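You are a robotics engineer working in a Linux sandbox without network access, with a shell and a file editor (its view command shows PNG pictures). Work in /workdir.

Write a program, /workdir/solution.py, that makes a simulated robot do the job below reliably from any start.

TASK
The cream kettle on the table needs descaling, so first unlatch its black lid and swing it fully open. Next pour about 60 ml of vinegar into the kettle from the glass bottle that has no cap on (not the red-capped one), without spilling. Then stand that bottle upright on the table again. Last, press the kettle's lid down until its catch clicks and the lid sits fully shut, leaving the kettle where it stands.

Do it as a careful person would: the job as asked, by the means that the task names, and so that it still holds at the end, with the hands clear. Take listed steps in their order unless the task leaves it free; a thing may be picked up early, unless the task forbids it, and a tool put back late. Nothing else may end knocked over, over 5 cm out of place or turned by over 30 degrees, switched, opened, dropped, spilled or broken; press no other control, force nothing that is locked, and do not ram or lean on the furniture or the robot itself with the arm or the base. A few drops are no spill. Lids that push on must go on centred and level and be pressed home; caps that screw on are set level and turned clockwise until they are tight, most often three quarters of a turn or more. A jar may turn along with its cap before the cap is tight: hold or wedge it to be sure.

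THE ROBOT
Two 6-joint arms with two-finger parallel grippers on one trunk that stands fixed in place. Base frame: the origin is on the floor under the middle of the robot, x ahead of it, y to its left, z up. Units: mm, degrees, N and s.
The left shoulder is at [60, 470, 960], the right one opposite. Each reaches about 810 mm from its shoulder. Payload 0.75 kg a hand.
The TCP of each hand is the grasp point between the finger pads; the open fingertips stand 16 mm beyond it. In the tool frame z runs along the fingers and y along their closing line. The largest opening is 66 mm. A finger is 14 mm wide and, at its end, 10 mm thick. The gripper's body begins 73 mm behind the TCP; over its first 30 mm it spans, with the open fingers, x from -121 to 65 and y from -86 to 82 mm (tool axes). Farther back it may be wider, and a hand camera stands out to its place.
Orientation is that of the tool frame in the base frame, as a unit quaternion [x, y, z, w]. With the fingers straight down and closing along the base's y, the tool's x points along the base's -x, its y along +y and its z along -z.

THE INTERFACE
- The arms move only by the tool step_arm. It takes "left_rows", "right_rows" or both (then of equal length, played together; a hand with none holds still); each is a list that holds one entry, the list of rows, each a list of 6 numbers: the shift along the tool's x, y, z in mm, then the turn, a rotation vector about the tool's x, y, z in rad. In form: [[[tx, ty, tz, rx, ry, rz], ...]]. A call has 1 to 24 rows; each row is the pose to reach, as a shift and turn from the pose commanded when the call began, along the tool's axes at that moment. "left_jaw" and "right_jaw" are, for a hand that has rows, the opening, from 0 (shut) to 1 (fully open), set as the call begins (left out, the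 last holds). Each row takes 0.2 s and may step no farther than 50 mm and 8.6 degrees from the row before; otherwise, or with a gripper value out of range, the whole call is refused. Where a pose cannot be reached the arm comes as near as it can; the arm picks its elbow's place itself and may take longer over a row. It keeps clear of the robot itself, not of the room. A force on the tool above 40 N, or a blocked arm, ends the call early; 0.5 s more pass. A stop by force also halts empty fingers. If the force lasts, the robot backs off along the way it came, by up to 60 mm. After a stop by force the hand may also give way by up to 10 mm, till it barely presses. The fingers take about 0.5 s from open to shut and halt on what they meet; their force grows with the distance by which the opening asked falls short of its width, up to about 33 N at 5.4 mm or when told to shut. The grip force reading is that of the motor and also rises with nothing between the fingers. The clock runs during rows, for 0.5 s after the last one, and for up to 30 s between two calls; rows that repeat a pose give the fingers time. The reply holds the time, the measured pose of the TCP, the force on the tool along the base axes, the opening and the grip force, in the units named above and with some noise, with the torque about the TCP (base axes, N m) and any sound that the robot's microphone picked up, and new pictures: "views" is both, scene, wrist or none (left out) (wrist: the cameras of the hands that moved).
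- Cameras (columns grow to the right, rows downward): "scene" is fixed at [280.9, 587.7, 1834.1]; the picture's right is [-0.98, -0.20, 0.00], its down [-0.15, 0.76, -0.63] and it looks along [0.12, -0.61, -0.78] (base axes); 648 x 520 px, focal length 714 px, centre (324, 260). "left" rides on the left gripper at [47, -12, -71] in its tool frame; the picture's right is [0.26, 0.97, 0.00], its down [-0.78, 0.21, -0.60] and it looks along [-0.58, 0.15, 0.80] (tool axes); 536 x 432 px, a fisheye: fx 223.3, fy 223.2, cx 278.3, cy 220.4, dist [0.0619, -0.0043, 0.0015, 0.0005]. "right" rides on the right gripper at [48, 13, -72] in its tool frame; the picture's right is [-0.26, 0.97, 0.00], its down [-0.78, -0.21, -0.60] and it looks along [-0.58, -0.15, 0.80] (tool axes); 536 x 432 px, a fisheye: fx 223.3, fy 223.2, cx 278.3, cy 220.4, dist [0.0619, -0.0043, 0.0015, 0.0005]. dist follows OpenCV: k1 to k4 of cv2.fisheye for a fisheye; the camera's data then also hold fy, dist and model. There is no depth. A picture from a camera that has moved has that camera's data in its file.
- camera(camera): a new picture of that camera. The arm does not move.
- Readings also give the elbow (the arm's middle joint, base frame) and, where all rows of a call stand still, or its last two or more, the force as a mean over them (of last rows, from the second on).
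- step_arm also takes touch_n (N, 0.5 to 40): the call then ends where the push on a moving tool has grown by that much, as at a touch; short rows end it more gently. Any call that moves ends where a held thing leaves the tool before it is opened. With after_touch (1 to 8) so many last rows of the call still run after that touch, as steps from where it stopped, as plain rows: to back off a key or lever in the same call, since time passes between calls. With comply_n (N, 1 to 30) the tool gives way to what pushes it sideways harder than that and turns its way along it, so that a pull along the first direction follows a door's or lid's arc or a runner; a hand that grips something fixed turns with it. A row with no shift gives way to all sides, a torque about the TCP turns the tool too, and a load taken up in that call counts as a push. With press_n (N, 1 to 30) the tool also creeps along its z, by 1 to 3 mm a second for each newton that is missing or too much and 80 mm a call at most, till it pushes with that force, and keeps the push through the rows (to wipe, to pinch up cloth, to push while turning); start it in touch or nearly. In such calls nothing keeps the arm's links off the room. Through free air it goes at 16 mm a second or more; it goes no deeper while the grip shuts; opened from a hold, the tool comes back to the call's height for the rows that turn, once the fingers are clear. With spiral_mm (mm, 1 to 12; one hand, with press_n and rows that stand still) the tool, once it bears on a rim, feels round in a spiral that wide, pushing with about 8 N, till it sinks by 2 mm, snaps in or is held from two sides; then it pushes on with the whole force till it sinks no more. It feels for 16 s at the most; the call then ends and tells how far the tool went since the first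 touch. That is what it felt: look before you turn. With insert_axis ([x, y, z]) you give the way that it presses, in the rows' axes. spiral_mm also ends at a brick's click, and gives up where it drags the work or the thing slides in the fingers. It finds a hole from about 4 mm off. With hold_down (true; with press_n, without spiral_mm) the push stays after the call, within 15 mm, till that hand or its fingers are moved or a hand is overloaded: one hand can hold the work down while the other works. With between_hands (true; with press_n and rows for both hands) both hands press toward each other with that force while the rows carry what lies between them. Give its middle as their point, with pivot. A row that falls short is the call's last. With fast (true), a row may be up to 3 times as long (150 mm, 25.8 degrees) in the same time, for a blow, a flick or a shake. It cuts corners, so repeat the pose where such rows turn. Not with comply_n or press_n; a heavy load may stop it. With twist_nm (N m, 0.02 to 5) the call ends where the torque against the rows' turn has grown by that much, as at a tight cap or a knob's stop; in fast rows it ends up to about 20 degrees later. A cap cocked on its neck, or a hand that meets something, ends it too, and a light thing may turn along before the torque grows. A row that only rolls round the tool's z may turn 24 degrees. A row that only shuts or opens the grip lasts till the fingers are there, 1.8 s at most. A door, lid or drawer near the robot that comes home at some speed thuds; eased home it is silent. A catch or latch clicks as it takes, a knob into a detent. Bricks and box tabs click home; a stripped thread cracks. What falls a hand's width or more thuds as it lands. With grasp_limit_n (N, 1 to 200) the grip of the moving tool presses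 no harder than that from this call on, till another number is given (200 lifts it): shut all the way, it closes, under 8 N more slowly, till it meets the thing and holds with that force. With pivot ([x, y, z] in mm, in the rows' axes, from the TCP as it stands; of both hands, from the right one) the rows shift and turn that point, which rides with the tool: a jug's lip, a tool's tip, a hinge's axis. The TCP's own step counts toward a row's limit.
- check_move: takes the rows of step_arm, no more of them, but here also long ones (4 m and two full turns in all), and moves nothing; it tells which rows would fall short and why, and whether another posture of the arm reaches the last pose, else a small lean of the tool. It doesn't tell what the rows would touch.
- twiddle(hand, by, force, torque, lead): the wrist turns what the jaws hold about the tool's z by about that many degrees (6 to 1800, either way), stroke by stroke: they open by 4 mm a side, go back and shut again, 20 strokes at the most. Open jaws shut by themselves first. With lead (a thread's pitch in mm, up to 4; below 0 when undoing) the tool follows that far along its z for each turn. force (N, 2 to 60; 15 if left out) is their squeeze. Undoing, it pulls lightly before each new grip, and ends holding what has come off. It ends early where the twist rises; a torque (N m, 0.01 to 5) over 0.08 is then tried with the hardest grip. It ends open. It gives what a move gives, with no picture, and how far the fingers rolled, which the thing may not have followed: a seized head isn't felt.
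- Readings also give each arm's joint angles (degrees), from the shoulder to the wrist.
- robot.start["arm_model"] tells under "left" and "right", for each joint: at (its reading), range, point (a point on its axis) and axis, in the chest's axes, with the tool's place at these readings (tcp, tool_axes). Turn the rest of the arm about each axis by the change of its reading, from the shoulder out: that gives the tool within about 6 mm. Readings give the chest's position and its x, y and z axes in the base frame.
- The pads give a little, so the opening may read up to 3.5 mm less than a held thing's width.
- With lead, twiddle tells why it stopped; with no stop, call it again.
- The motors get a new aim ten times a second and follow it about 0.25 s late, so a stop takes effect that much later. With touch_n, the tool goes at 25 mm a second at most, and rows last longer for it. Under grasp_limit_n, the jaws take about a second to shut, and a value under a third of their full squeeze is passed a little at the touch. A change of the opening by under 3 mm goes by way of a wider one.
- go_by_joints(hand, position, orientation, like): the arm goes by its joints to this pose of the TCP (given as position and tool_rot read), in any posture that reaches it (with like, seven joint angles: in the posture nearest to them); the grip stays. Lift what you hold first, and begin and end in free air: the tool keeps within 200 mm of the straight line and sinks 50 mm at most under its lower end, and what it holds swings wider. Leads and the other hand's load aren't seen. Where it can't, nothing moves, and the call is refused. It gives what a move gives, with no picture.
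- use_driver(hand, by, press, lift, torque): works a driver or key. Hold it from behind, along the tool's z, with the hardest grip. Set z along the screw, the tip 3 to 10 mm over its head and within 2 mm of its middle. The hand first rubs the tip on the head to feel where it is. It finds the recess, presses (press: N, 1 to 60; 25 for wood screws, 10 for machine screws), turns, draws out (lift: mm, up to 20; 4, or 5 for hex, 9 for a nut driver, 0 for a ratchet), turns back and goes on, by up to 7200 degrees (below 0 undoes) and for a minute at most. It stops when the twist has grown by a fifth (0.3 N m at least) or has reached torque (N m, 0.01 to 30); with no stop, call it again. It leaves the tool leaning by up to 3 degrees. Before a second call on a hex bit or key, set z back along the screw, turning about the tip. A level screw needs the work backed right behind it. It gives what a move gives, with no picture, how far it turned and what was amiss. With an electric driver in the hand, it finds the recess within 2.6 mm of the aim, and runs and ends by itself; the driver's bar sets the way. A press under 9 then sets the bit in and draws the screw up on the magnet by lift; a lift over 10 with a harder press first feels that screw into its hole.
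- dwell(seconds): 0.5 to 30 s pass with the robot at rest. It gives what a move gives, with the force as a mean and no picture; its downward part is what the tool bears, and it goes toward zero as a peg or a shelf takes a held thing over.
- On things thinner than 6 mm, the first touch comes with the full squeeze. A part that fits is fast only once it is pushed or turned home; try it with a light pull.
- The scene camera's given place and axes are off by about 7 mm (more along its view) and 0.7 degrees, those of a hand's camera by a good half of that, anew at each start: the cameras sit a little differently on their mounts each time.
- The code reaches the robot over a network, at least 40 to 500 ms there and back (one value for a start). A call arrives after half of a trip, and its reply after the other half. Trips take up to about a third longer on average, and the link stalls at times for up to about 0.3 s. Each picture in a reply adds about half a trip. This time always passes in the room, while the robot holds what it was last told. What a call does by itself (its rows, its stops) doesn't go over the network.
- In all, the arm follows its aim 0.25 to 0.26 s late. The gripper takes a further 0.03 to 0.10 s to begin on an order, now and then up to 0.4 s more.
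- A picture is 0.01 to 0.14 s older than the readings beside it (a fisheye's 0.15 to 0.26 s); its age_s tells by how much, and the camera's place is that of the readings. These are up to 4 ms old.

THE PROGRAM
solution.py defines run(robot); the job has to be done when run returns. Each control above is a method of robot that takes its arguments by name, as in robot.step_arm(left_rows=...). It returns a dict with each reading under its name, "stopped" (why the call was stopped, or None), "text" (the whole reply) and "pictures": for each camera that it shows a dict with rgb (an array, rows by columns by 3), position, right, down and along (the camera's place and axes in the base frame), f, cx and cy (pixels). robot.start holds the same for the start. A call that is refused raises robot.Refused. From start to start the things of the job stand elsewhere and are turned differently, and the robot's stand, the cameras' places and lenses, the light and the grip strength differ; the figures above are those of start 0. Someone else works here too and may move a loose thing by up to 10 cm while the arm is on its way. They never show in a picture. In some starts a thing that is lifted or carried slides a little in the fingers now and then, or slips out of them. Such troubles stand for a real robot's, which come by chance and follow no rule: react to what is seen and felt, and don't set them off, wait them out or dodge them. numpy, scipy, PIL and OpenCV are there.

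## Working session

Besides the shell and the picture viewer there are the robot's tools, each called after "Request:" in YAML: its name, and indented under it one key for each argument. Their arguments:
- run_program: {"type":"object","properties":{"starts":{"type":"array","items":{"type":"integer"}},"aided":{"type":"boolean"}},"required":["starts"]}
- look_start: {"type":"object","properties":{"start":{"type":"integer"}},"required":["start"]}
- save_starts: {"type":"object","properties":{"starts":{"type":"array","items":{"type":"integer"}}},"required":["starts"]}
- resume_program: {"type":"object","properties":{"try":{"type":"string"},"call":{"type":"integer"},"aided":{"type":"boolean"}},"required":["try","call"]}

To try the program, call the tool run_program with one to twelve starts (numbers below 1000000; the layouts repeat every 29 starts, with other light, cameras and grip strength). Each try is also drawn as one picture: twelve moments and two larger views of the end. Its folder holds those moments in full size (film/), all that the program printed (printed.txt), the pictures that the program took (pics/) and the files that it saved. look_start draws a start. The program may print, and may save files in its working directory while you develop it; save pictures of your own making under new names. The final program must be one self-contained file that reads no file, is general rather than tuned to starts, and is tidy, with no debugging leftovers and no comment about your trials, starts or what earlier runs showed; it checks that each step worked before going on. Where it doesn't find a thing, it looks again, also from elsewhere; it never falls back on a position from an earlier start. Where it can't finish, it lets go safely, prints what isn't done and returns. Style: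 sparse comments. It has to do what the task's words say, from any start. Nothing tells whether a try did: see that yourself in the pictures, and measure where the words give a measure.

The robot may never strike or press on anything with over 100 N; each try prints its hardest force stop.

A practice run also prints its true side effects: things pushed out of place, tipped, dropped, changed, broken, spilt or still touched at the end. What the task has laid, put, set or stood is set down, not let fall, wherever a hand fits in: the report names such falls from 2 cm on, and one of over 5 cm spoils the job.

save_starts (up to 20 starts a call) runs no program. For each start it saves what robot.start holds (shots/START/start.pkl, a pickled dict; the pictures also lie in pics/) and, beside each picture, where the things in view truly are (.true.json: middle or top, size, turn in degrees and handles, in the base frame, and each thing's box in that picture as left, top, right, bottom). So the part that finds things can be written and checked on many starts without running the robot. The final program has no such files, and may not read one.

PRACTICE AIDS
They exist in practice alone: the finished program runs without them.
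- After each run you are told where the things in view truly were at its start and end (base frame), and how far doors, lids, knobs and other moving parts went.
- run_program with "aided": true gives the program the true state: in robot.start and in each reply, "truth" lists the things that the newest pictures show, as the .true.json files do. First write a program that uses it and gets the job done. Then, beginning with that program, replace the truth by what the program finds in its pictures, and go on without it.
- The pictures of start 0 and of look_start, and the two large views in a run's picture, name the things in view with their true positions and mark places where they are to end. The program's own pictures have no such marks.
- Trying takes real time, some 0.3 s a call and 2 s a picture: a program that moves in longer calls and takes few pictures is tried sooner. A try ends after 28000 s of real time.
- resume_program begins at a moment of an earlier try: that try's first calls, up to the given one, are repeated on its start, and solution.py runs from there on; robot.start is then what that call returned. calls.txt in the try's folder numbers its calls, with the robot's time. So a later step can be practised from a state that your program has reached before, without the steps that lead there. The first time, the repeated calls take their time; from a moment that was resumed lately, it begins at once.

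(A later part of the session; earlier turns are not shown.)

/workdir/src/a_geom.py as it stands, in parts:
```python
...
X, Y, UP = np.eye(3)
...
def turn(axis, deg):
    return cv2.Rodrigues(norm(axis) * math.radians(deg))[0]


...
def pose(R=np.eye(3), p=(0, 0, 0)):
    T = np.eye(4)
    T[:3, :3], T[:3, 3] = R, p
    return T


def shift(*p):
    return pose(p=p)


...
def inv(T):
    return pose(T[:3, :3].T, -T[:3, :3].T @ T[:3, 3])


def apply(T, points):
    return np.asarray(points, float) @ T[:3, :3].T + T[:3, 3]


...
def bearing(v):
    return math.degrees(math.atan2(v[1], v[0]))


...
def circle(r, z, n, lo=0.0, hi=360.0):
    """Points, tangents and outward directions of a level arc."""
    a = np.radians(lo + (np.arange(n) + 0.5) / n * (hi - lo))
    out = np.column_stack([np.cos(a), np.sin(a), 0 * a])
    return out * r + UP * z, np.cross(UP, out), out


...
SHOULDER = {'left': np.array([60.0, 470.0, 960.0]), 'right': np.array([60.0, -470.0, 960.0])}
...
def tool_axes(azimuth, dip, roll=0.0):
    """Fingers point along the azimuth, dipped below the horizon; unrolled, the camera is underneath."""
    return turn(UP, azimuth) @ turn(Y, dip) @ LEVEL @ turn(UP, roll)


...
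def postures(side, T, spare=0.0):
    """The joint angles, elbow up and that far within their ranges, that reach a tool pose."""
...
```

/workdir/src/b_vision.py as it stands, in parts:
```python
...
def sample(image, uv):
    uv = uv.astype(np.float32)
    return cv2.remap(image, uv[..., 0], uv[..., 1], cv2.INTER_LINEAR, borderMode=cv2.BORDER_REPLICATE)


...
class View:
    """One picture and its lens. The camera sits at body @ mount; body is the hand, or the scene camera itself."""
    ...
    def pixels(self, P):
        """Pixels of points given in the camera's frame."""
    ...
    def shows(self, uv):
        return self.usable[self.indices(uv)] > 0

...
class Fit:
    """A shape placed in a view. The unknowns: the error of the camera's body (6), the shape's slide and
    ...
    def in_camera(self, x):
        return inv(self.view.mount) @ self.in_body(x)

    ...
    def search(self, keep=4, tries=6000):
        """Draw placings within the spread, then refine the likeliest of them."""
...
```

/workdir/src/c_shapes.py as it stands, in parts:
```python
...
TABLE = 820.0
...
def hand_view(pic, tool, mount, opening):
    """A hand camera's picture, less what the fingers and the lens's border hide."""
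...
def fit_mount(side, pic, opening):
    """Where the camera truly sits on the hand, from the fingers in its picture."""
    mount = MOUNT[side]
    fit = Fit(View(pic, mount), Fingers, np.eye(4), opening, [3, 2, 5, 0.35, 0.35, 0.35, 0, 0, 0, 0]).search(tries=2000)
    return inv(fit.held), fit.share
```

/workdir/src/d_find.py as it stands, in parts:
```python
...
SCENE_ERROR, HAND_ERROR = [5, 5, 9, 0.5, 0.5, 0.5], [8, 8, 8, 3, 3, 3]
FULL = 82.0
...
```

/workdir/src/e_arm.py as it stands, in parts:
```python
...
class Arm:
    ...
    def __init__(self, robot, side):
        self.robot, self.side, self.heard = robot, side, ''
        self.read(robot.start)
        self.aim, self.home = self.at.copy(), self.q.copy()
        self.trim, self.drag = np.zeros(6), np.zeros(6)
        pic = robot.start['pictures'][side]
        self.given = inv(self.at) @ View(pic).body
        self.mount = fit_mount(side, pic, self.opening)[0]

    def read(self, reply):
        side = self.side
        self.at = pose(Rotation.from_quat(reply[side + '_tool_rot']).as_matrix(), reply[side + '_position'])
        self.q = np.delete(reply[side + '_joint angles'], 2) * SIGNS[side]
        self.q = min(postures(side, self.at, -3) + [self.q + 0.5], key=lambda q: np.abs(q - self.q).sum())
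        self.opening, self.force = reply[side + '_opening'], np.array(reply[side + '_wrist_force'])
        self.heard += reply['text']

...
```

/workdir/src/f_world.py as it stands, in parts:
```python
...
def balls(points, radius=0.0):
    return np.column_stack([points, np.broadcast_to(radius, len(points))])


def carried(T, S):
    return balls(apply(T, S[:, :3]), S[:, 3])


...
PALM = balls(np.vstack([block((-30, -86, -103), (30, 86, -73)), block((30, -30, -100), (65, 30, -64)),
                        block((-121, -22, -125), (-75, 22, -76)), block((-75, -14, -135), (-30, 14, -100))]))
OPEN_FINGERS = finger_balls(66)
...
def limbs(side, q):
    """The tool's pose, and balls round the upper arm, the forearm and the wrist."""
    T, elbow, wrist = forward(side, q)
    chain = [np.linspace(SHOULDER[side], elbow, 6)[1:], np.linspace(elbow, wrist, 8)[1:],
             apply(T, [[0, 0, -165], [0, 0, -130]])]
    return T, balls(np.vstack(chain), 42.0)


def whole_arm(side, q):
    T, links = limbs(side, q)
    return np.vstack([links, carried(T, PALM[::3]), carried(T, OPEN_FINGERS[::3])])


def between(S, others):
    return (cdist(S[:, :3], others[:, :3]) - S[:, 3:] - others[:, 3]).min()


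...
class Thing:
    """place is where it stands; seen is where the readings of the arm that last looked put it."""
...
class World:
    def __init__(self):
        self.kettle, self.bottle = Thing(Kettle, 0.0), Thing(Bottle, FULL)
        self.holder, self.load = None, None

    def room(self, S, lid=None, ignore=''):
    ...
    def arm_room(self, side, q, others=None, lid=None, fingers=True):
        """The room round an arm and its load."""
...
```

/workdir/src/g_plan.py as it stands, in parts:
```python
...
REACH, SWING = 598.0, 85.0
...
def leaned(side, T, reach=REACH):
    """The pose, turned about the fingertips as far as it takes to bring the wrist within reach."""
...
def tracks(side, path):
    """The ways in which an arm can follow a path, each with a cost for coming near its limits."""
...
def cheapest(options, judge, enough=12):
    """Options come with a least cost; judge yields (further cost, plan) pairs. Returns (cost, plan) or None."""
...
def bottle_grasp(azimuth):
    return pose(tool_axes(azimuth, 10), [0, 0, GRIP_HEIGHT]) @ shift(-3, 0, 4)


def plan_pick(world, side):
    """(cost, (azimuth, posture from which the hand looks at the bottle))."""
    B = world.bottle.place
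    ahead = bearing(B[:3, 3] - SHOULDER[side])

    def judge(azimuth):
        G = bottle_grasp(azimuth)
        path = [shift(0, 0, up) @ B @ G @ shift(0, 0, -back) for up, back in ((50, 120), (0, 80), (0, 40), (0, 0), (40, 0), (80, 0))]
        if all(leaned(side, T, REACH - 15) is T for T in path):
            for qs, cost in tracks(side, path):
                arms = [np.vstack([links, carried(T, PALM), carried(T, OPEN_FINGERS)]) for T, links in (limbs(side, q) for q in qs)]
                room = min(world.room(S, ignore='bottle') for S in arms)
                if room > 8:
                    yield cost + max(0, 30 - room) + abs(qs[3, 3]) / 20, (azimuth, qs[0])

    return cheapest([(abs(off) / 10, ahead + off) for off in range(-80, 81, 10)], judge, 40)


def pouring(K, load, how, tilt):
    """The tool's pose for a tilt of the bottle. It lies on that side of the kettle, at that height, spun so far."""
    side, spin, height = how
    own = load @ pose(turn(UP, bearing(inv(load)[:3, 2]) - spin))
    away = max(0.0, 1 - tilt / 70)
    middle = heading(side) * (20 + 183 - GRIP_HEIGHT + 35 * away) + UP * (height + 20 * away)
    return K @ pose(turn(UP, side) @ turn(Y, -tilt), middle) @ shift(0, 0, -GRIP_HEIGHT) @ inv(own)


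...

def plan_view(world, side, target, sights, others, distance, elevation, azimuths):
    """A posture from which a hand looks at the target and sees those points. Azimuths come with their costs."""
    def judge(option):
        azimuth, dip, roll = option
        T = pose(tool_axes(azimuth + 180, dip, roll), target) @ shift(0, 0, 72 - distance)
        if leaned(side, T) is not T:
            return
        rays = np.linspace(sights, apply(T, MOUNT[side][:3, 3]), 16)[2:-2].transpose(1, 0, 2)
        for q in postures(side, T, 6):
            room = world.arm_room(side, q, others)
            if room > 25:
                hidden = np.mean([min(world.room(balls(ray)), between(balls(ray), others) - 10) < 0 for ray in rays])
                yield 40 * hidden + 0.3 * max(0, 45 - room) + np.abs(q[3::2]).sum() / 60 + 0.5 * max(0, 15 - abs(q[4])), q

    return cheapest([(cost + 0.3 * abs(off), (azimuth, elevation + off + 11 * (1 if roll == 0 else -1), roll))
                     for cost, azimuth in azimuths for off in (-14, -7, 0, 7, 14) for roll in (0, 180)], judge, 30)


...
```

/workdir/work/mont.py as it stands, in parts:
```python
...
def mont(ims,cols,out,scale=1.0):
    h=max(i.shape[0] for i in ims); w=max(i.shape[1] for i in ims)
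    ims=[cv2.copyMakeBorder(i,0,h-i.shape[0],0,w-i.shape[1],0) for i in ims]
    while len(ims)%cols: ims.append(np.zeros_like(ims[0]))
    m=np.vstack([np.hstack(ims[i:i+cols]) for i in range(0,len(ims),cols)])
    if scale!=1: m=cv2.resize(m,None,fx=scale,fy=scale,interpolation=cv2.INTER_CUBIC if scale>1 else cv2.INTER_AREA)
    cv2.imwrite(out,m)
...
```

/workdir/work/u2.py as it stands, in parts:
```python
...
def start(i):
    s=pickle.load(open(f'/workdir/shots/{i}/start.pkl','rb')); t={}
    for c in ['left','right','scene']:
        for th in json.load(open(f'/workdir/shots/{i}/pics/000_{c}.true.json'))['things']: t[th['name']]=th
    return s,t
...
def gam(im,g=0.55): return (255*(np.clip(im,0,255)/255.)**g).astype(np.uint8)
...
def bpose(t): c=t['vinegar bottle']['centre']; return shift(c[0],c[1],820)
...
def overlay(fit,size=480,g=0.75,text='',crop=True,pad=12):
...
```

```bash
cd /workdir; ls runs; ls runs/010*/ runs/010*/pics | head -150; cat shots/9/pics/000_scene.true.json | head -80
```

```text
003_start0
004_start0
005_start9
006_start0
006_start9
007_start9
008_start9
009_start9
010_start9
runs/010_start9/:
calls.txt
film
film.png
fits0.jpg
fits1.jpg
fits2.jpg
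log.pkl
pics
printed.txt
solution.py

runs/010_start9/pics:
000_left.json
000_left.png
000_right.json
000_right.png
000_scene.json
000_scene.png
001_scene.json
001_scene.png
004_left.json
004_left.png
006_left.json
006_left.png
010_left.json
010_left.png
014_left.json
014_left.png
017_left.json
017_left.png
021_left.json
021_left.png
025_left.json
025_left.png
029_left.json
029_left.png
033_left.json
033_left.png
037_left.json
037_left.png
040_left.json
040_left.png
048_left.json
048_left.png
054_right.json
054_right.png
056_right.json
056_right.png
059_right.json
059_right.png
062_right.json
062_right.png
065_right.json
065_right.png
073_right.json
073_right.png
080_right.json
080_right.png
081_left.json
081_left.png
082_scene.json
082_scene.png
085_left.json
085_left.png
087_left.json
087_left.png
091_left.json
091_left.png
096_left.json
096_left.png
099_left.json
099_left.png
105_right.json
105_right.png
106_left.json
106_left.png
107_scene.json
107_scene.png
109_left.json
109_left.png
112_left.json
112_left.png
115_left.json
115_left.png
120_left.json
120_left.png
122_left.json
122_left.png
129_right.json
129_right.png
130_left.json
130_left.png
131_scene.json
131_scene.png
133_left.json
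133_left.png
141_left.json
141_left.png
144_left.json
144_left.png
150_right.json
150_right.png
151_left.json
151_left.png
152_scene.json
152_scene.png
154_left.json
154_left.png
162_left.json
162_left.png
164_left.json
164_left.png
170_right.json
170_right.png
171_left.json
171_left.png
172_scene.json
172_scene.png
174_left.json
174_left.png
176_left.json
176_left.png
180_left.json
180_left.png
185_left.json
185_left.png
187_left.json
187_left.png
193_right.json
193_right.png
194_left.json
194_left.png
195_scene.json
195_scene.png
197_left.json
197_left.png
199_left.json
199_left.png
202_left.json
202_left.png
206_scene.json
206_scene.png
207_scene.json
207_scene.png
{"time_s": 0.0, "things": [{"name": "kettle lid", "centre": [370.0, 109.0, 1019.0], "handles": [[368.0, 93.0, 1042.0]], "moves": "turns", "axis": [-0.99, 0.15, 0.0], "pivot": [379.0, 167.0, 1019.0], "now": -0.0, "shut_open": [0.0, 82.0], "box": [191, 294, 282, 371]}, {"name": "vinegar bottle", "centre": [455.0, -178.0, 911.0], "size": [58.0, 58.0, 183.0], "yaw": -55.0, "tilt": 0, "foot_top_z": [820.0, 1003.0], "box": [190, 171, 231, 262]}, {"name": "kettle", "centre": [375.0, 137.0, 918.0], "size": [219.0, 156.0, 196.0], "yaw": 81.0, "tilt": 0, "foot_top_z": [820.0, 1016.0], "handles": [[389.0, 230.0, 933.0]], "box": [191, 279, 300, 465]}, {"name": "work table", "top": [680.0, 100.0, 820.0], "size": [1480.0, 780.0], "yaw": -90.0}, {"name": "lid", "centre": [400.0, -400.0, 828.0], "size": [35.0, 35.0, 16.0], "yaw": -90.0, "tilt": 0, "foot_top_z": [820.0, 836.0], "box": [247, 151, 265, 169]}]}
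```

View /workdir/work/m0.png

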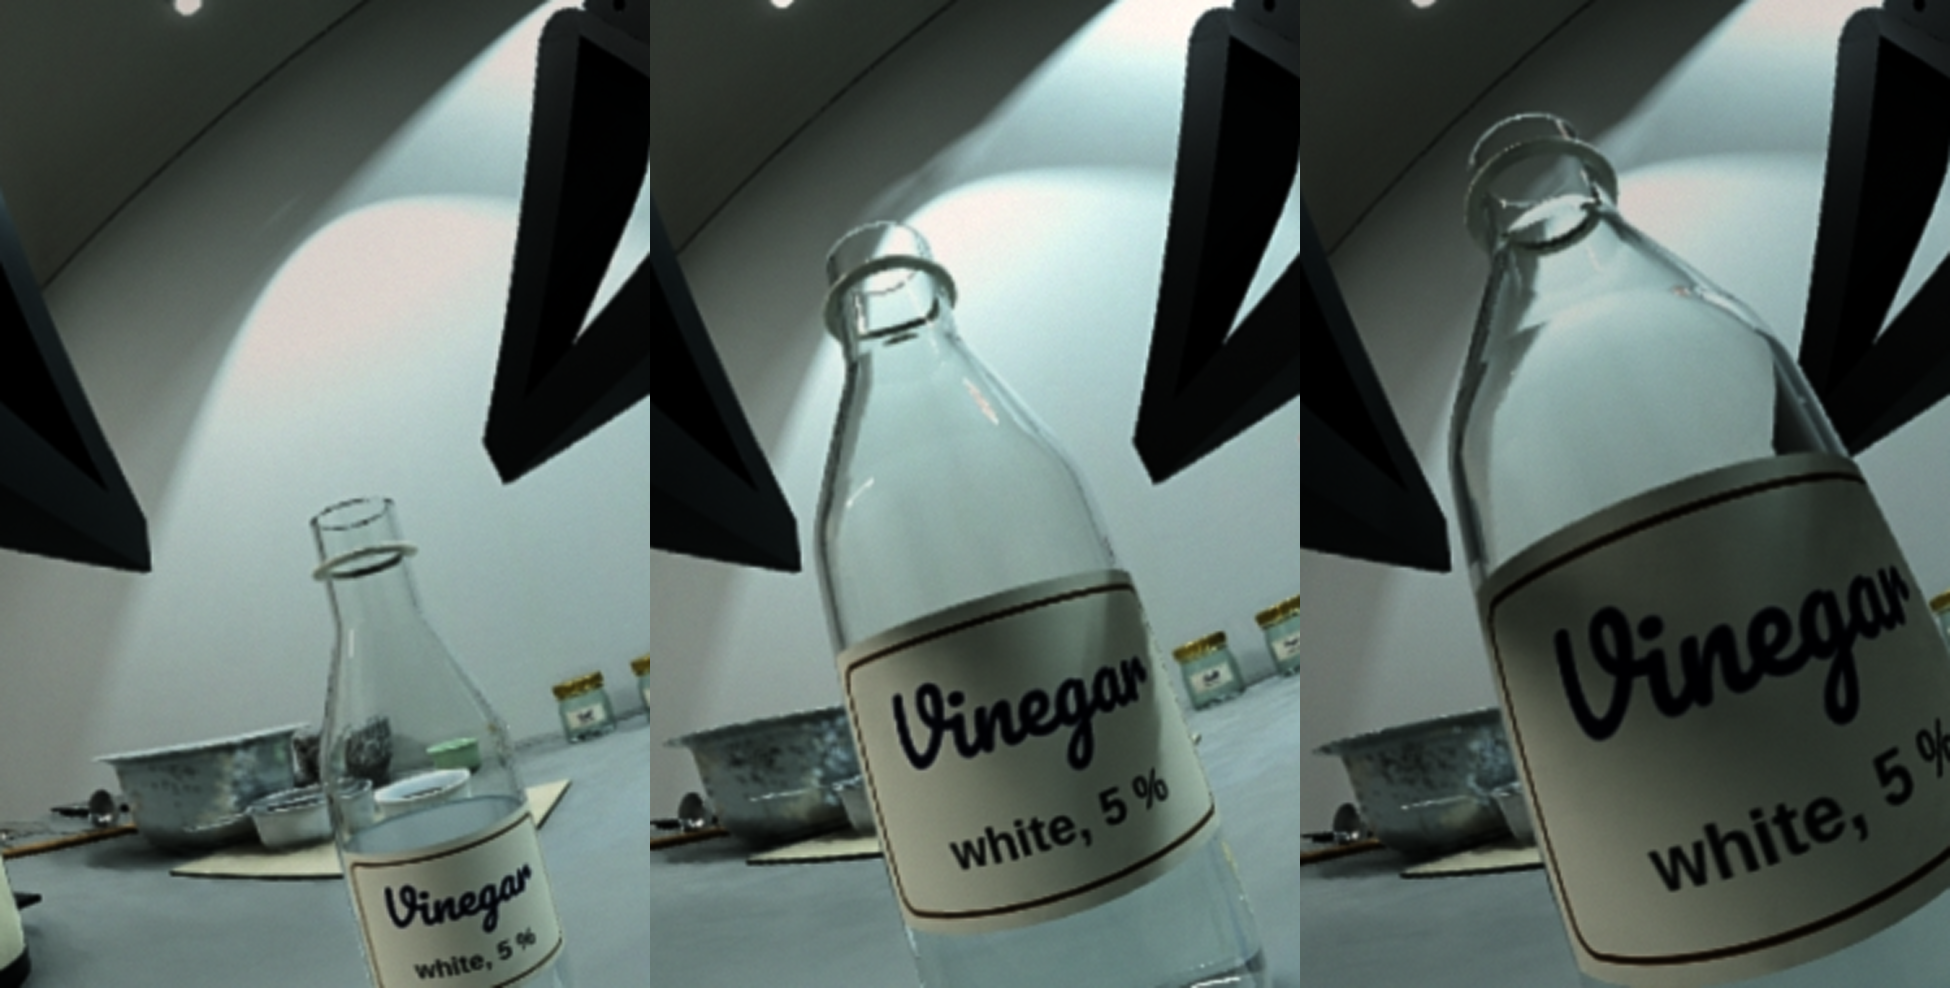

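View /workdir/shots/9/pics/000_scene.png

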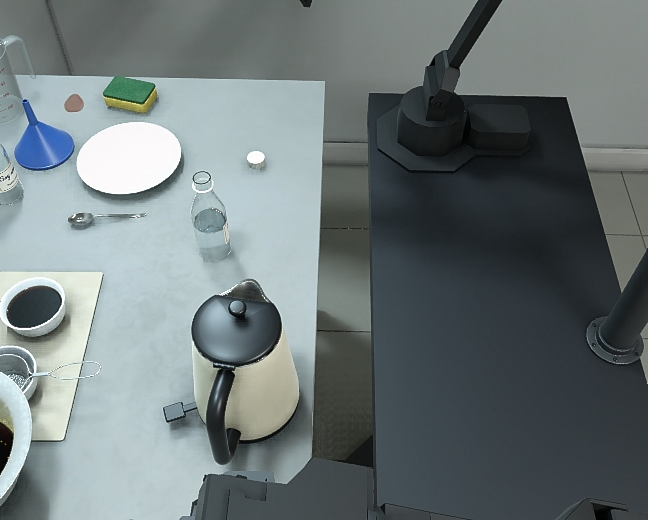

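```bash
cd /workdir; cat >> work/u2.py <<'E'
from PIL import Image
def load_run(d):
    d=glob.glob('/workdir/runs/%s*'%d)[0] if not d.startswith('/') else d
    LOG,FITS=pickle.load(open(d+'/log.pkl','rb'))
    files={}
    for c in ('left','right','scene'):
        fs=sorted(glob.glob(d+'/pics/*_%s.png'%c)); idx=[i for i,(m,kw,r) in enumerate(LOG) if c in (r.get('pictures') or {})]
        for i,f in zip(idx,fs): LOG[i][2]['pictures'][c]['file']=f
    return LOG,FITS
def pic_of(LOG,i,c=None):
    ps=LOG[i][2]['pictures']; p=ps[c] if c else list(ps.values())[0]
    return dict(p,rgb=np.array(Image.open(p['file']).convert('RGB')))
def fit_of(LOG,F):
    i=F['call']
    while not LOG[i][2].get('pictures'): i-=1
    v=View(pic_of(LOG,i),F['body'],F['mount']); v.usable=np.unpackbits(F['usable'])[:v.usable.size].reshape(v.usable.shape)
    f=Fit(v,globals()[F['shape']],F['start'],F['setting0'],F['spread'],F['x']); f.merit=F['merit']; return f
def truth_at(LOG,i,name):
    for _,_,r in LOG[i::-1]:
        for t in r.get('truth') or []:
            if t['name']==name: return t
E
cat work/mont.py; cat > work/t1.py <<'E'
from u2 import *
LOG,FITS=load_run('010_start9')
ims=[]
for F in FITS:
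    if F['shape']=='Bottle' and F['tag'] in('sight',):
        f=fit_of(LOG,F); t=truth_at(LOG,F['call'],'vinegar bottle'); print(F['call'],F['tag'],F['merit'],F['x'].round(1),F['start'][:3,3],t['centre'])
        ims.append(overlay(f,600))
        g=Fit(f.view,Bottle,shift(*t['centre'][:2],820),82,[8,8,8,3,3,3,1,1,0,0]).search(keep=10,tries=20000); print(g.merit,g.x.round(1)); ims.append(overlay(g,600))
        g=Fit(f.view,Bottle,F['start'],82,F['spread']).search(keep=10,tries=40000); print(g.merit,g.x.round(1)); ims.append(overlay(g,600))
mont(ims,3,'m0.png')
E
cd work; python3 t1.py
```

```text
import sys,cv2,numpy as np
def mont(ims,cols,out,scale=1.0):
    h=max(i.shape[0] for i in ims); w=max(i.shape[1] for i in ims)
    ims=[cv2.copyMakeBorder(i,0,h-i.shape[0],0,w-i.shape[1],0) for i in ims]
    while len(ims)%cols: ims.append(np.zeros_like(ims[0]))
    m=np.vstack([np.hstack(ims[i:i+cols]) for i in range(0,len(ims),cols)])
    if scale!=1: m=cv2.resize(m,None,fx=scale,fy=scale,interpolation=cv2.INTER_CUBIC if scale>1 else cv2.INTER_AREA)
    cv2.imwrite(out,m)
if __name__=='__main__':
    ims=[]
    for f in sys.argv[4:]:
        i=cv2.imread(f); cv2.putText(i,f.split('/')[-1][:-4],(5,20),0,0.6,(0,0,255),2); ims.append(i)
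    mont(ims,int(sys.argv[2]),sys.argv[1],float(sys.argv[3]))
42 sight 0.34403993708562386 [-2.6  5.  -8.7 -1.   1.9 -2.7 29.3  2.5 -0.   0. ] [ 467.93478595 -166.62855801  820.        ] [455.0, -178.0, 911.0]
0.41105333484758005 [-12.5  10.   -0.4  -2.3   0.6  -0.9   0.1  -0.1   0.   -0. ]
0.32659203800245673 [ 0.3  4.9 -7.8 -1.   0.7 -2.4 27.9  2.  -0.   0. ]
```

View /workdir/work/m0.png

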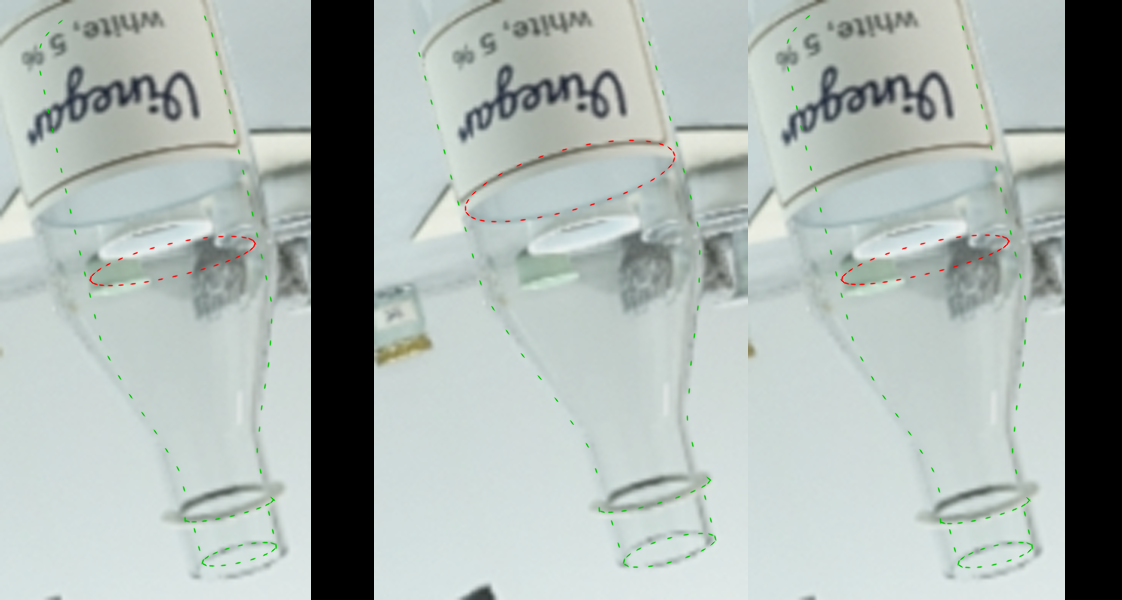

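```bash
cd /workdir/work; cat > t2.py <<'E'
from u2 import *
ims=[];L=[]
for i in range(40):
    s,t=start(i); v=View(s['pictures']['scene'])
    f=Fit(v,Bottle,bpose(t),82,SCENE_ERROR+[3,3,0,3]).search()
    uv=v.pixels(apply(f.in_camera(f.x),[[0,0,90]]))[0]
    im=cv2.getRectSubPix(v.rgb[:,:,::-1].copy(),(56,112),tuple(map(float,uv))); im=cv2.resize(im,None,fx=3.4,fy=3.4,interpolation=cv2.INTER_CUBIC)
    lo,hi=np.percentile(im,[1,99.5]); im=np.clip((im-lo*.8)/(hi-lo*.8)*255,0,255).astype(np.uint8)
    cv2.putText(im,'%d y%d %.2f %.1f'%(i,t['vinegar bottle']['yaw'],f.merit,f.setting),(2,14),0,0.5,(0,0,255),1,cv2.LINE_AA); ims.append(im); L.append(f.setting)
print(np.mean(L),np.std(L))
mont(ims,10,'m0.png')
E
python3 t2.py
```

```text
81.67544304847029 0.654909885124246
```

View /workdir/work/m0.png

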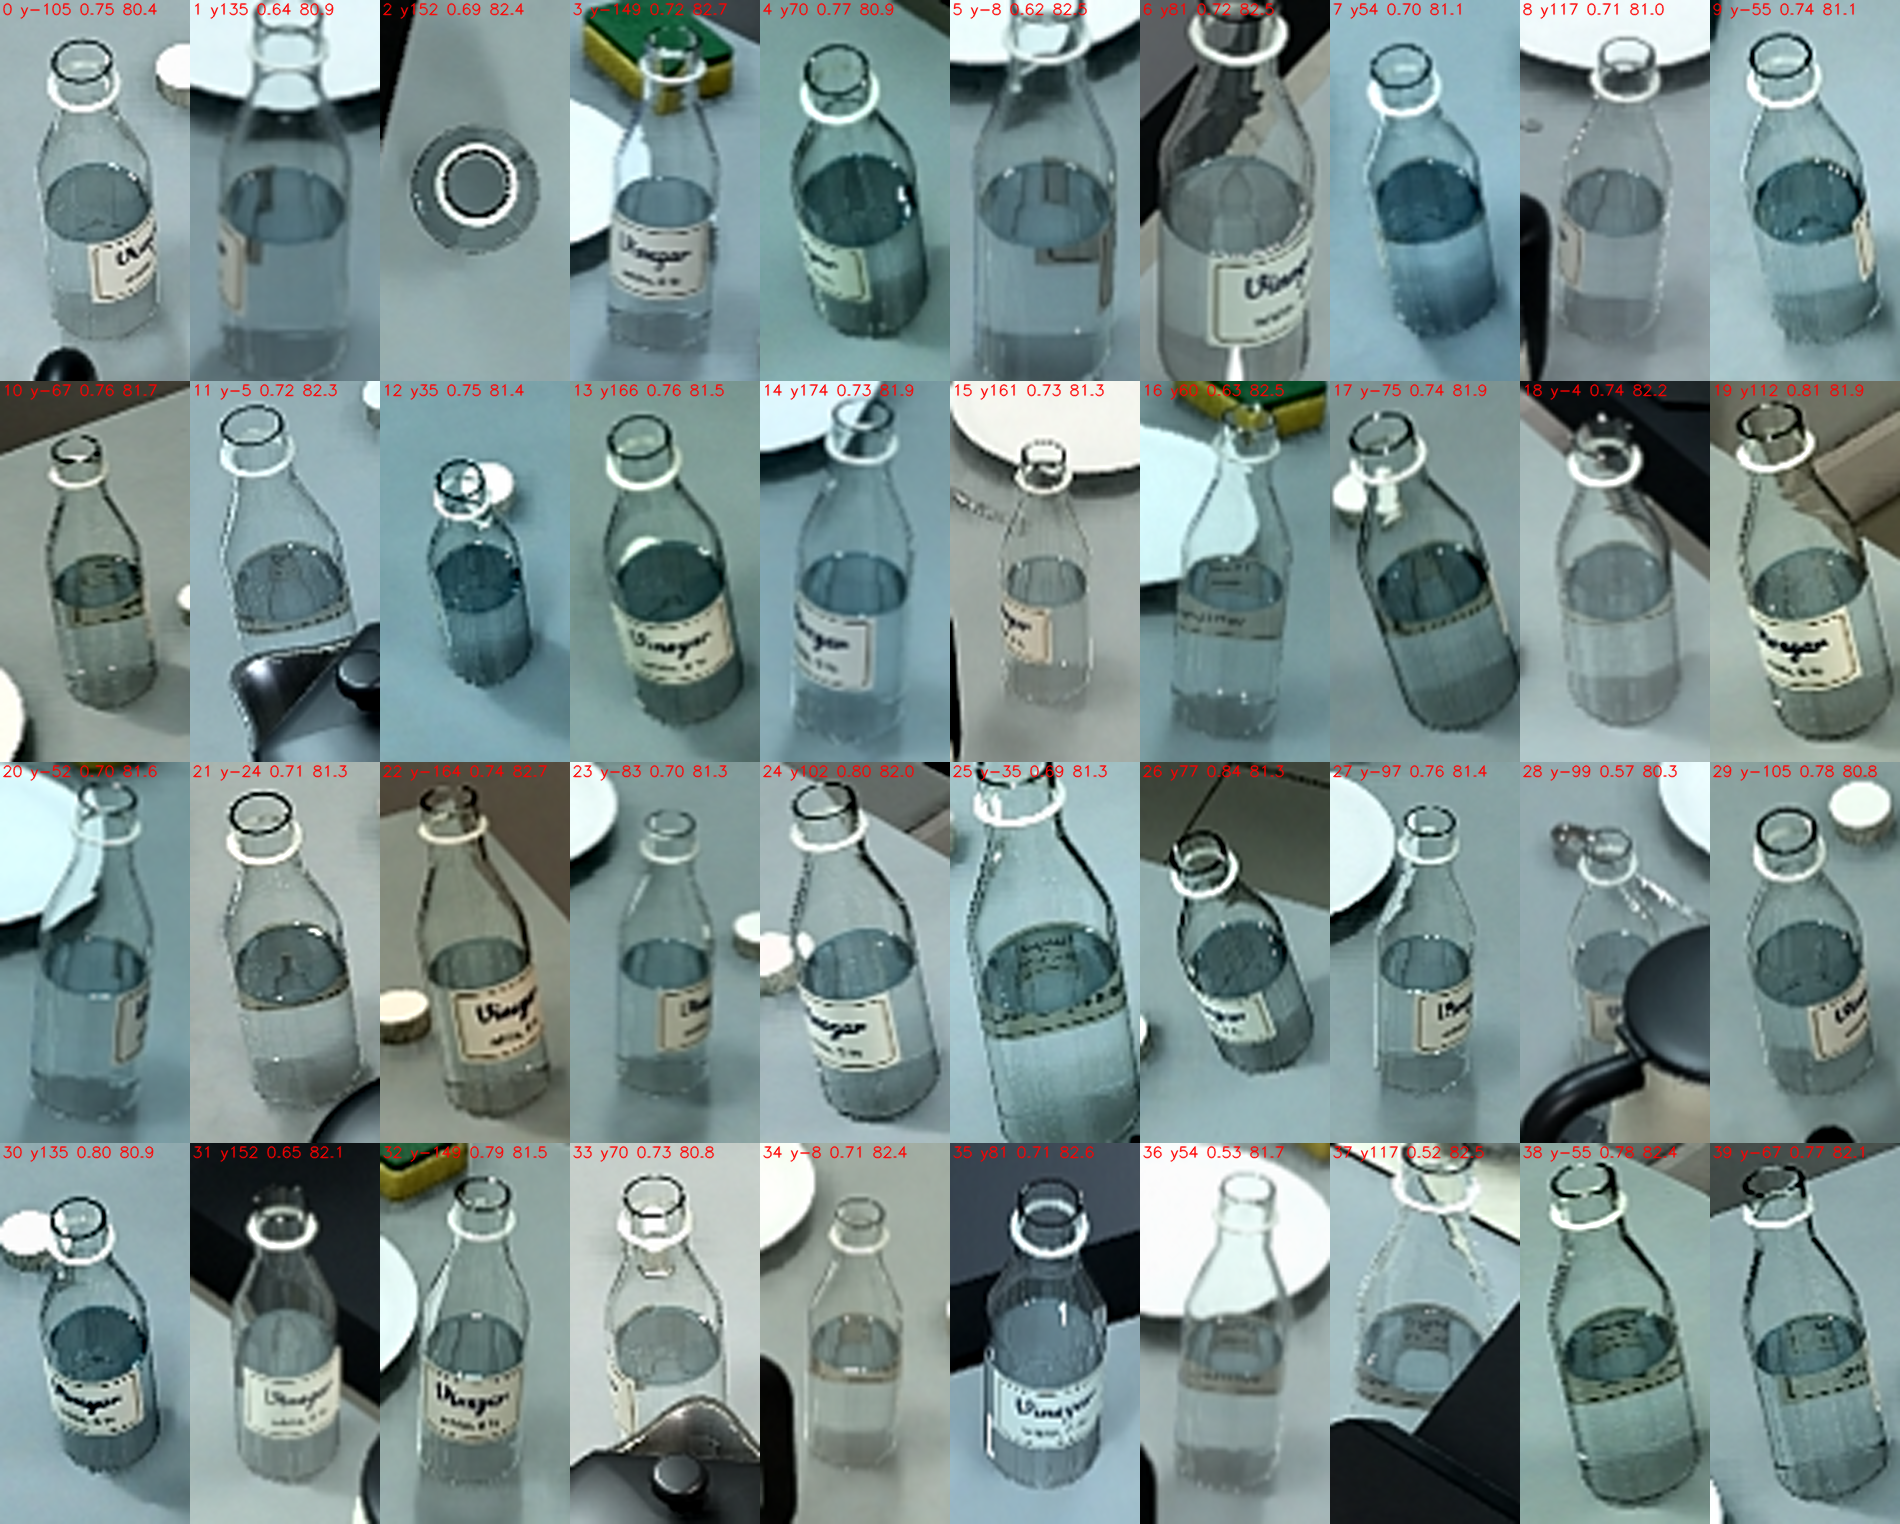

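```bash
cd /workdir/work; cat > t3.py <<'E'
from u2 import *
LOG,FITS=load_run('010_start9')
ims=[];seen=None
for F in FITS:
    if F['shape']=='Bottle' and F['tag'] in('sight','track') and F['call']<55:
        f=fit_of(LOG,F); t=truth_at(LOG,F['call'],'vinegar bottle'); print(F['call'],F['tag'],t['centre'],t['tilt'])
        if seen is None: g=Fit(f.view,Bottle,shift(*t['centre'][:2],820),82,[8,8,8,3,3,3,1,1,0,0]).search(keep=10,tries=20000)
        else: g=Fit(f.view,Bottle,seen,82,[3,3,3,1,1,1,0,0,0,0]).search(keep=10,tries=20000)
        seen=f.view.body@g.held
        print(g.merit,g.x.round(1),g.held[:3,3].round(1)); ims.append(overlay(g,700))
        T=g.in_camera(g.x); eye=inv(T)[:3,3]; a0=bearing(eye); print('eye',eye,a0)
        A,Z=np.meshgrid(np.radians(np.arange(-235,-55,.25)),np.arange(95,20,-.125))
        P=np.stack([28.4*np.cos(A),28.4*np.sin(A),Z],-1); im=sample(f.view.rgb,f.view.pixels(apply(T,P)))[:,:,::-1]
        im=gam(im,.8).copy()
        for z in range(25,95,5): cv2.putText(im,'-%d'%z,(0,int((95-z)*8)+4),0,.4,(0,0,255),1)
        for a in range(-230,-55,10): cv2.putText(im,'|%d'%a,(int((a+235)*4)-2,12),0,.35,(0,0,255),1)
        ims.append(im)
mont(ims[0:6:2]+ims[1:6:2],3,'m0.png',.9)
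E
python3 t3.py
```

```text
42 sight [455.0, -178.0, 911.0] 0
0.41105333484758005 [-12.5  10.   -0.4  -2.3   0.6  -0.9   0.1  -0.1   0.   -0. ] [150.7 -13.4 125.3]
eye [-158.41368305  -89.95593124  136.16453124] -150.40972606878495
44 track [455.0, -178.0, 911.0] 0
0.4268434456477911 [-0.5  1.1 -2.2 -0.  -0.4 -0.3  0.   0.   0.   0. ] [109.    1.   43.5]
eye [-95.749265   -55.72241192  76.42244964] -149.80223096515806
46 track [455.0, -178.0, 911.0] 0
0.41009961523975647 [ 0.1 -0.7 -1.2 -0.1  0.   0.4  0.   0.   0.   0. ] [110.   -7.   12.3]
eye [-74.78681516 -34.26013811  72.40156086] -155.38729557036413
49 track [455.0, -178.0, 911.0] 0
0.38552591588468144 [ 1.1 -1.5 -0.3 -0.2 -0.6  0.5 -0.   0.   0.   0. ] [116.8 -11.5 -14. ]
eye [-56.77824866 -18.51727903  74.27356381] -161.93712671746277
51 track [455.0, -178.0, 912.0] 0
0.3056493328303415 [-0.9 -0.2 -0.   0.  -0.5 -1.  -0.   0.  -0.   0. ] [115.   -9.9 -36.1]
eye [-38.99818621  -5.10939379  70.22595873] -172.53583952734024
```

View /workdir/work/m0.png

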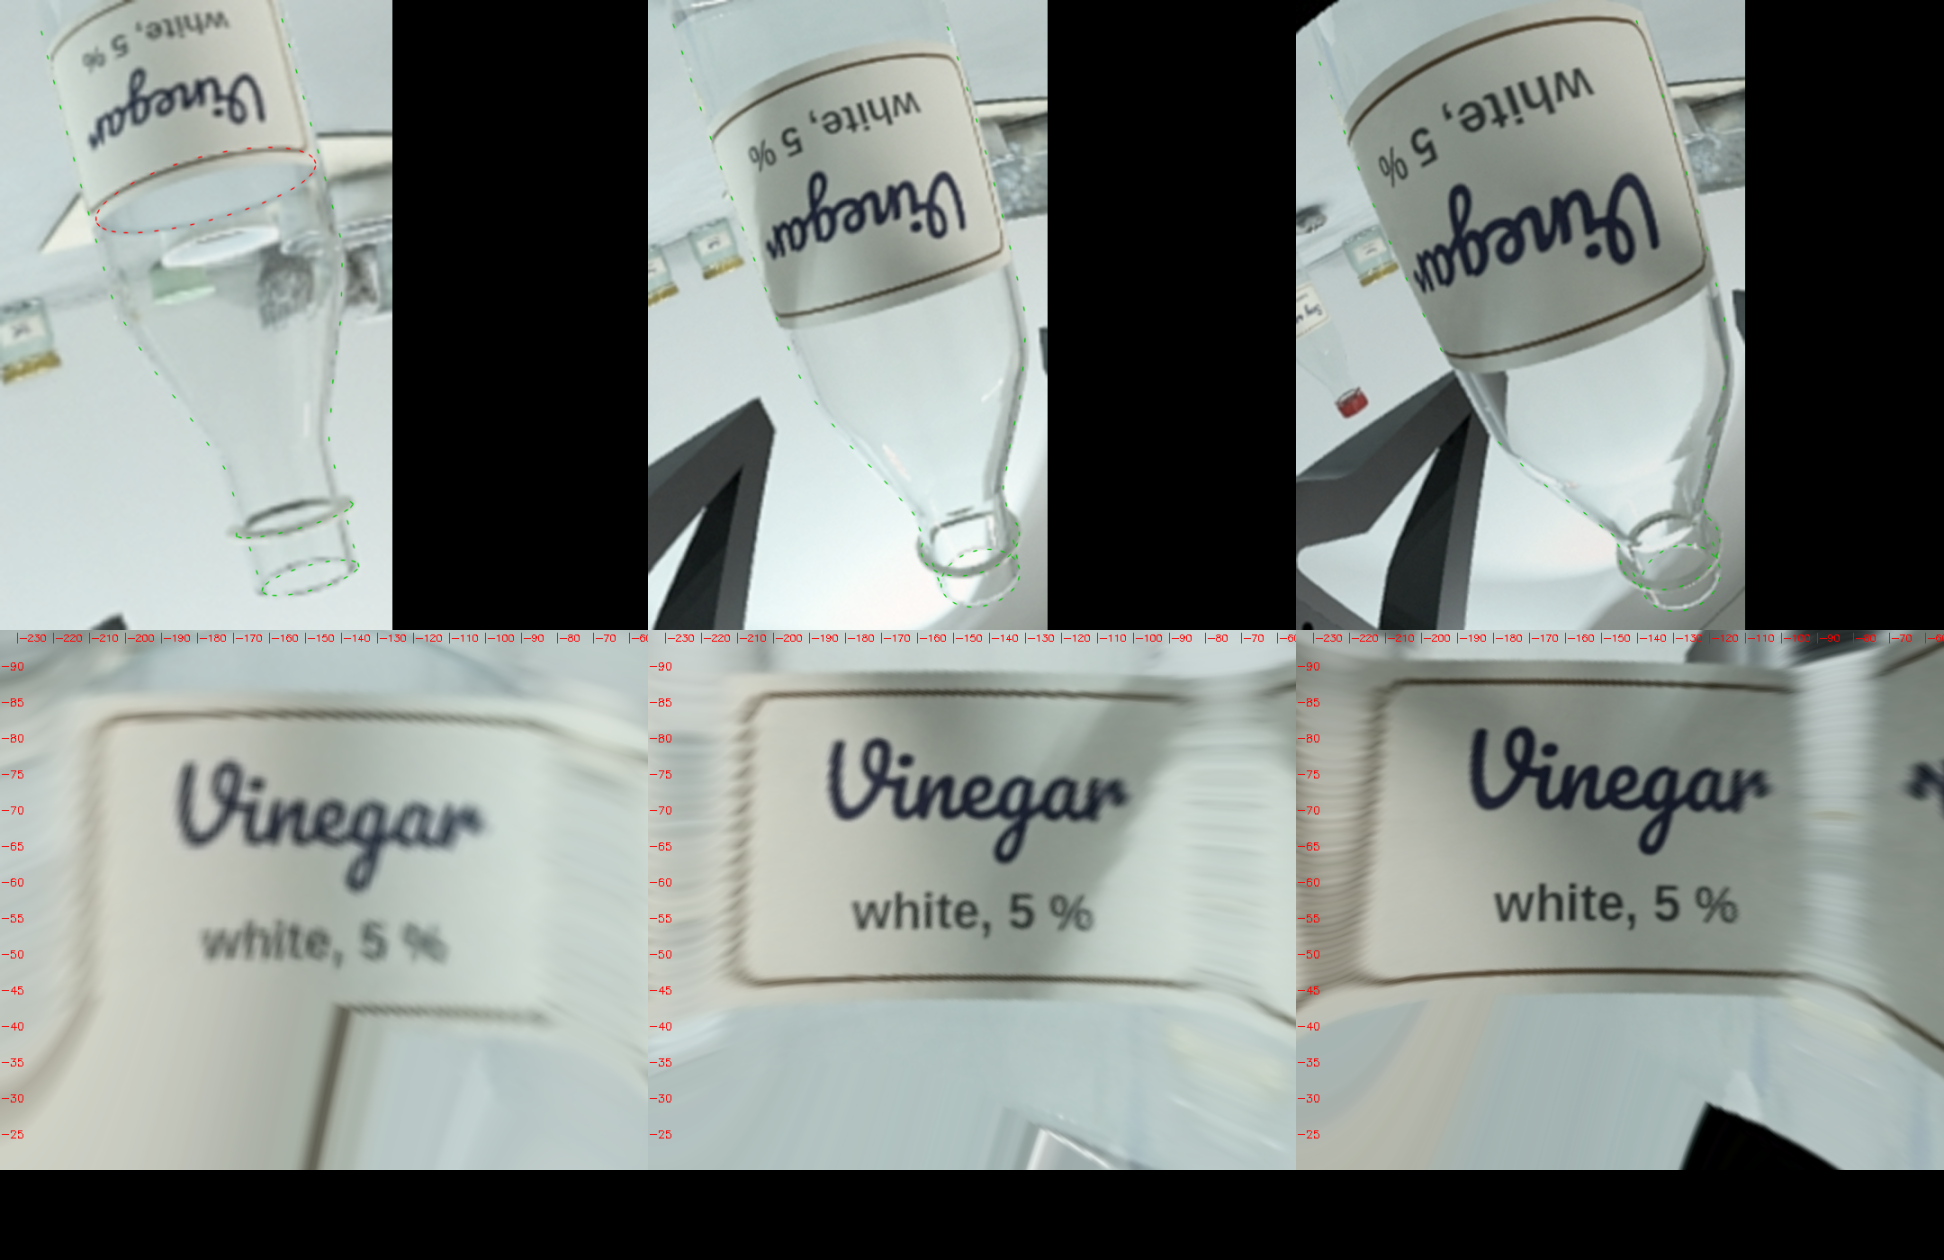

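```bash
cd /workdir; python3 - <<'E'
import re
p='src/g_plan.py'; s=open(p).read()
a=s.index('def plan_pick'); b=s.index('def pouring')
s=s[:a]+'''def plan_pick(world, side):
    """(cost, (azimuth, posture 100 mm short of the bottle))."""
    B = world.bottle.place
    ahead = bearing(B[:3, 3] - SHOULDER[side])

    def judge(azimuth):
        G = B @ bottle_grasp(azimuth - bearing(B[:3, 0]))
        path = [G @ shift(0, 0, -back) for back in (100, 65, 30, 0)] + [shift(0, 0, up) @ G for up in (40, 80)]
        if all(leaned(side, T, REACH - 15) is T for T in path):
            for qs, cost in tracks(side, path):
                arms = [np.vstack([links, carried(T, PALM), carried(T, OPEN_FINGERS)]) for T, links in (limbs(side, q) for q in qs)]
                room = min(world.room(S, ignore='bottle') for S in arms)
                if room > 8:
                    yield cost + max(0, 30 - room) + abs(qs[3, 3]) / 20, (azimuth, qs[0])

    return cheapest([(abs(off) / 10, ahead + off) for off in range(-80, 81, 10)], judge, 40)


'''+s[b:]
a=s.index('def plan_view')
s=s[:a]+'''def plan_view(world, side, sights, frame, others, distance, elevation, azimuths, like=np.zeros(6)):
    """A posture from which a hand has a free line to the sights, and has them and the frame in its picture.
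    The azimuths, from the sights to the camera, come with their costs."""
    frame, lens = np.vstack([sights, frame]), world.lenses[side]
    target = (frame.min(0) + frame.max(0)) / 2

    def judge(option):
        azimuth, rise, aside, roll = option
        eye = target - distance * tool_axes(azimuth + 180, rise)[:, 2]
        T = pose(tool_axes(azimuth + 180, rise + (-aside if roll else aside), roll), eye) @ shift(*-lens.mount[:3, 3])
        for q in postures(side, T, 6) if leaned(side, T) is T else []:
            room = world.arm_room(side, q, others)
            if room > 25:
                rays = np.linspace(sights, eye, 16)[2:-2].transpose(1, 0, 2)
                hidden = np.mean([min(world.room(balls(ray)), between(balls(ray), others) - 10) < 0 for ray in rays])
                cut = 1 - lens.shows(lens.pixels(apply(inv(T @ lens.mount), frame))).mean()
                strain = np.abs(q - like)[3::2].sum() / 60 + 0.5 * max(0, 15 - abs(q[4]))
                yield 40 * (hidden + cut) + 0.3 * max(0, 45 - room) + strain, q

    return cheapest([(cost + 0.3 * abs(off) + abs(aside - 9) / 8, (azimuth, elevation + off, aside, roll))
                     for cost, azimuth in azimuths for off in (-14, -7, 0, 7, 14) for aside in (1, 9, 17)
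                     for roll in (0, 180)], judge, 60)


def bottle_frame(B):
    return apply(B, np.vstack([circle(36, -8, 6)[0], circle(36, 105, 6)[0], circle(22, 190, 6)[0]]))


def plan_overlook(world, side, azimuth, q, others):
    """A posture from which the hand that is to take the bottle looks down on it."""
    B = world.bottle.place
    return plan_view(world, side, apply(B, [[0, 0, 185]]), bottle_frame(B), others, 250, 46,
                     [(abs(off) / 15, azimuth + 180 + off) for off in range(-60, 61, 15)], q)


def plan_gauge(world, side, watcher, avoid=()):
    """(cost, (posture that holds the bottle up, posture from which the other hand looks at the vinegar))."""
    sign = 1 if side == 'right' else -1

    def judge(option):
        place, azimuth = option
        B = pose(turn(UP, azimuth - bearing(inv(world.load)[:3, 2])), place)
        T = B @ inv(world.load)
        for q in postures(side, T, 6) if leaned(side, T) is T else []:
            if world.arm_room(side, q) > 35 and abs(q[4]) > 12 and abs(q[3]) < 100:
                view = plan_view(world, watcher, apply(B, circle(12, 62, 4)[0]), bottle_frame(B), whole_arm(side, q), 205, 36,
                                 [(abs(off - 15) / 6, azimuth + sign * off) for off in (0, 15, 30, 45, 60)])
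                if view and all(np.abs(view[1] - old).max() > 15 for old in avoid):
                    yield view[0], (q, view[1])

    return cheapest([(abs(x - 400) / 40 + abs(y - 150) / 30 + abs(z - 160) / 40, (np.array([x, -sign * y, TABLE + z]), sign * azimuth))
                     for x in (260, 330, 400, 470) for y in (90, 150, 210, 270) for z in (110, 160, 210, 260)
                     for azimuth in (35, 55, 75)], judge, 6)
'''
open(p,'w').write(s)
p='src/f_world.py'; s=open(p).read()
s=s.replace('''    def __init__(self):
        self.kettle, self.bottle = Thing(Kettle, 0.0), Thing(Bottle, FULL)
        self.holder, self.load = None, None
''','''    def __init__(self, lenses):
        self.kettle, self.bottle = Thing(Kettle, 0.0), Thing(Bottle, FULL)
        self.lenses, self.holder, self.load = lenses, None, None
''')
open(p,'w').write(s)
p='src/e_arm.py'; s=open(p).read()
s=s.replace('''        self.mount = fit_mount(side, pic, self.opening)[0]
''','''        self.mount = fit_mount(side, pic, self.opening)[0]
        self.lens = hand_view(pic, self.at, self.mount, self.opening)
''')
open(p,'w').write(s)
E
cat work/t_plan2.py work/t_plan.py
```

```text
from u2 import *
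import builtins
trace=lambda *a: print('   ',*a)
home=np.array([0,-19.2,90.9,0,108.9,0.])
class A:
    def __init__(s,side): s.side=side
for i in range(29):
    s,t=start(i); W=World(); W.kettle.place=kpose(t); W.bottle.place=bpose(t); t0=time.time()
    W.kettle.setting=82; c=plan_pick(W,'right')
    load=inv(bottle_grasp(c[1][0])); W.holder,W.load='right',load
    g=plan_gauge(W,'right','left'); t1=time.time()
    J=Job.__new__(Job); J.world=W; J.kettle=W.kettle
    try: J.plan_pouring(A('right'),A('left'))
    except Trouble as e: print(i,e); continue
    t2=time.time()
    how,q,w,_=J.pour_plan; gr,gl=g[1]
    out=[]
    for side,a,b,o in (('left',home,gl,gr),('left',gl,w,gr),('right',gr,q,w),('left',w,home,gr)):
        try: out.append(len(timed(route(W,side,a,b,whole_arm('left' if side=='right' else 'right',o)))))
        except Trouble: out.append(None)
    print(i,round(g[0]),(forward('right',gr)[0]@load)[:3,3].round(),gl.round(),w.round(),out,'t',round(t1-t0),round(t2-t1),round(time.time()-t2),flush=True)
from u2 import *
home=np.array([0,-19.2,90.9,0,108.9,0.])
for i in range(29):
    s,t=start(i); W=World(); W.kettle.place=kpose(t); W.bottle.place=bpose(t); t0=time.time()
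    a=plan_lid(W,0); t1=time.time()
    r1=a and len(timed(route(W,a[1][0],home,a[1][2],whole_arm('left' if a[1][0]=='right' else 'right',home))))
    W.kettle.setting=82; b=plan_lid(W,82); t2=time.time(); c=plan_pick(W,'right')
    load=inv(bottle_grasp(c[1][0])); W.holder,W.load='right',load; d=plan_pour(W,'right',load); t3=time.time()
    qup=follow('right',line(forward('right',c[1][1])[0],shift(0,0,80)@W.bottle.place@bottle_grasp(c[1][0])),c[1][1])[-1]
    try: r2=len(timed(route(W,'right',qup,d[1][1],whole_arm('left',home))))
    except Trouble: r2=None
    f=lambda p:p and (round(p[0]),)+p[1][:-1]
    print(i,f(a),r1,f(b),'|',round(c[0]),round(c[1][0]),qup[3:].round(),'|',f(d),d[1][1][3:].round(),r2,'| t',round(t1-t0),round(t2-t1),round(t3-t2),round(time.time()-t3),flush=True)
```

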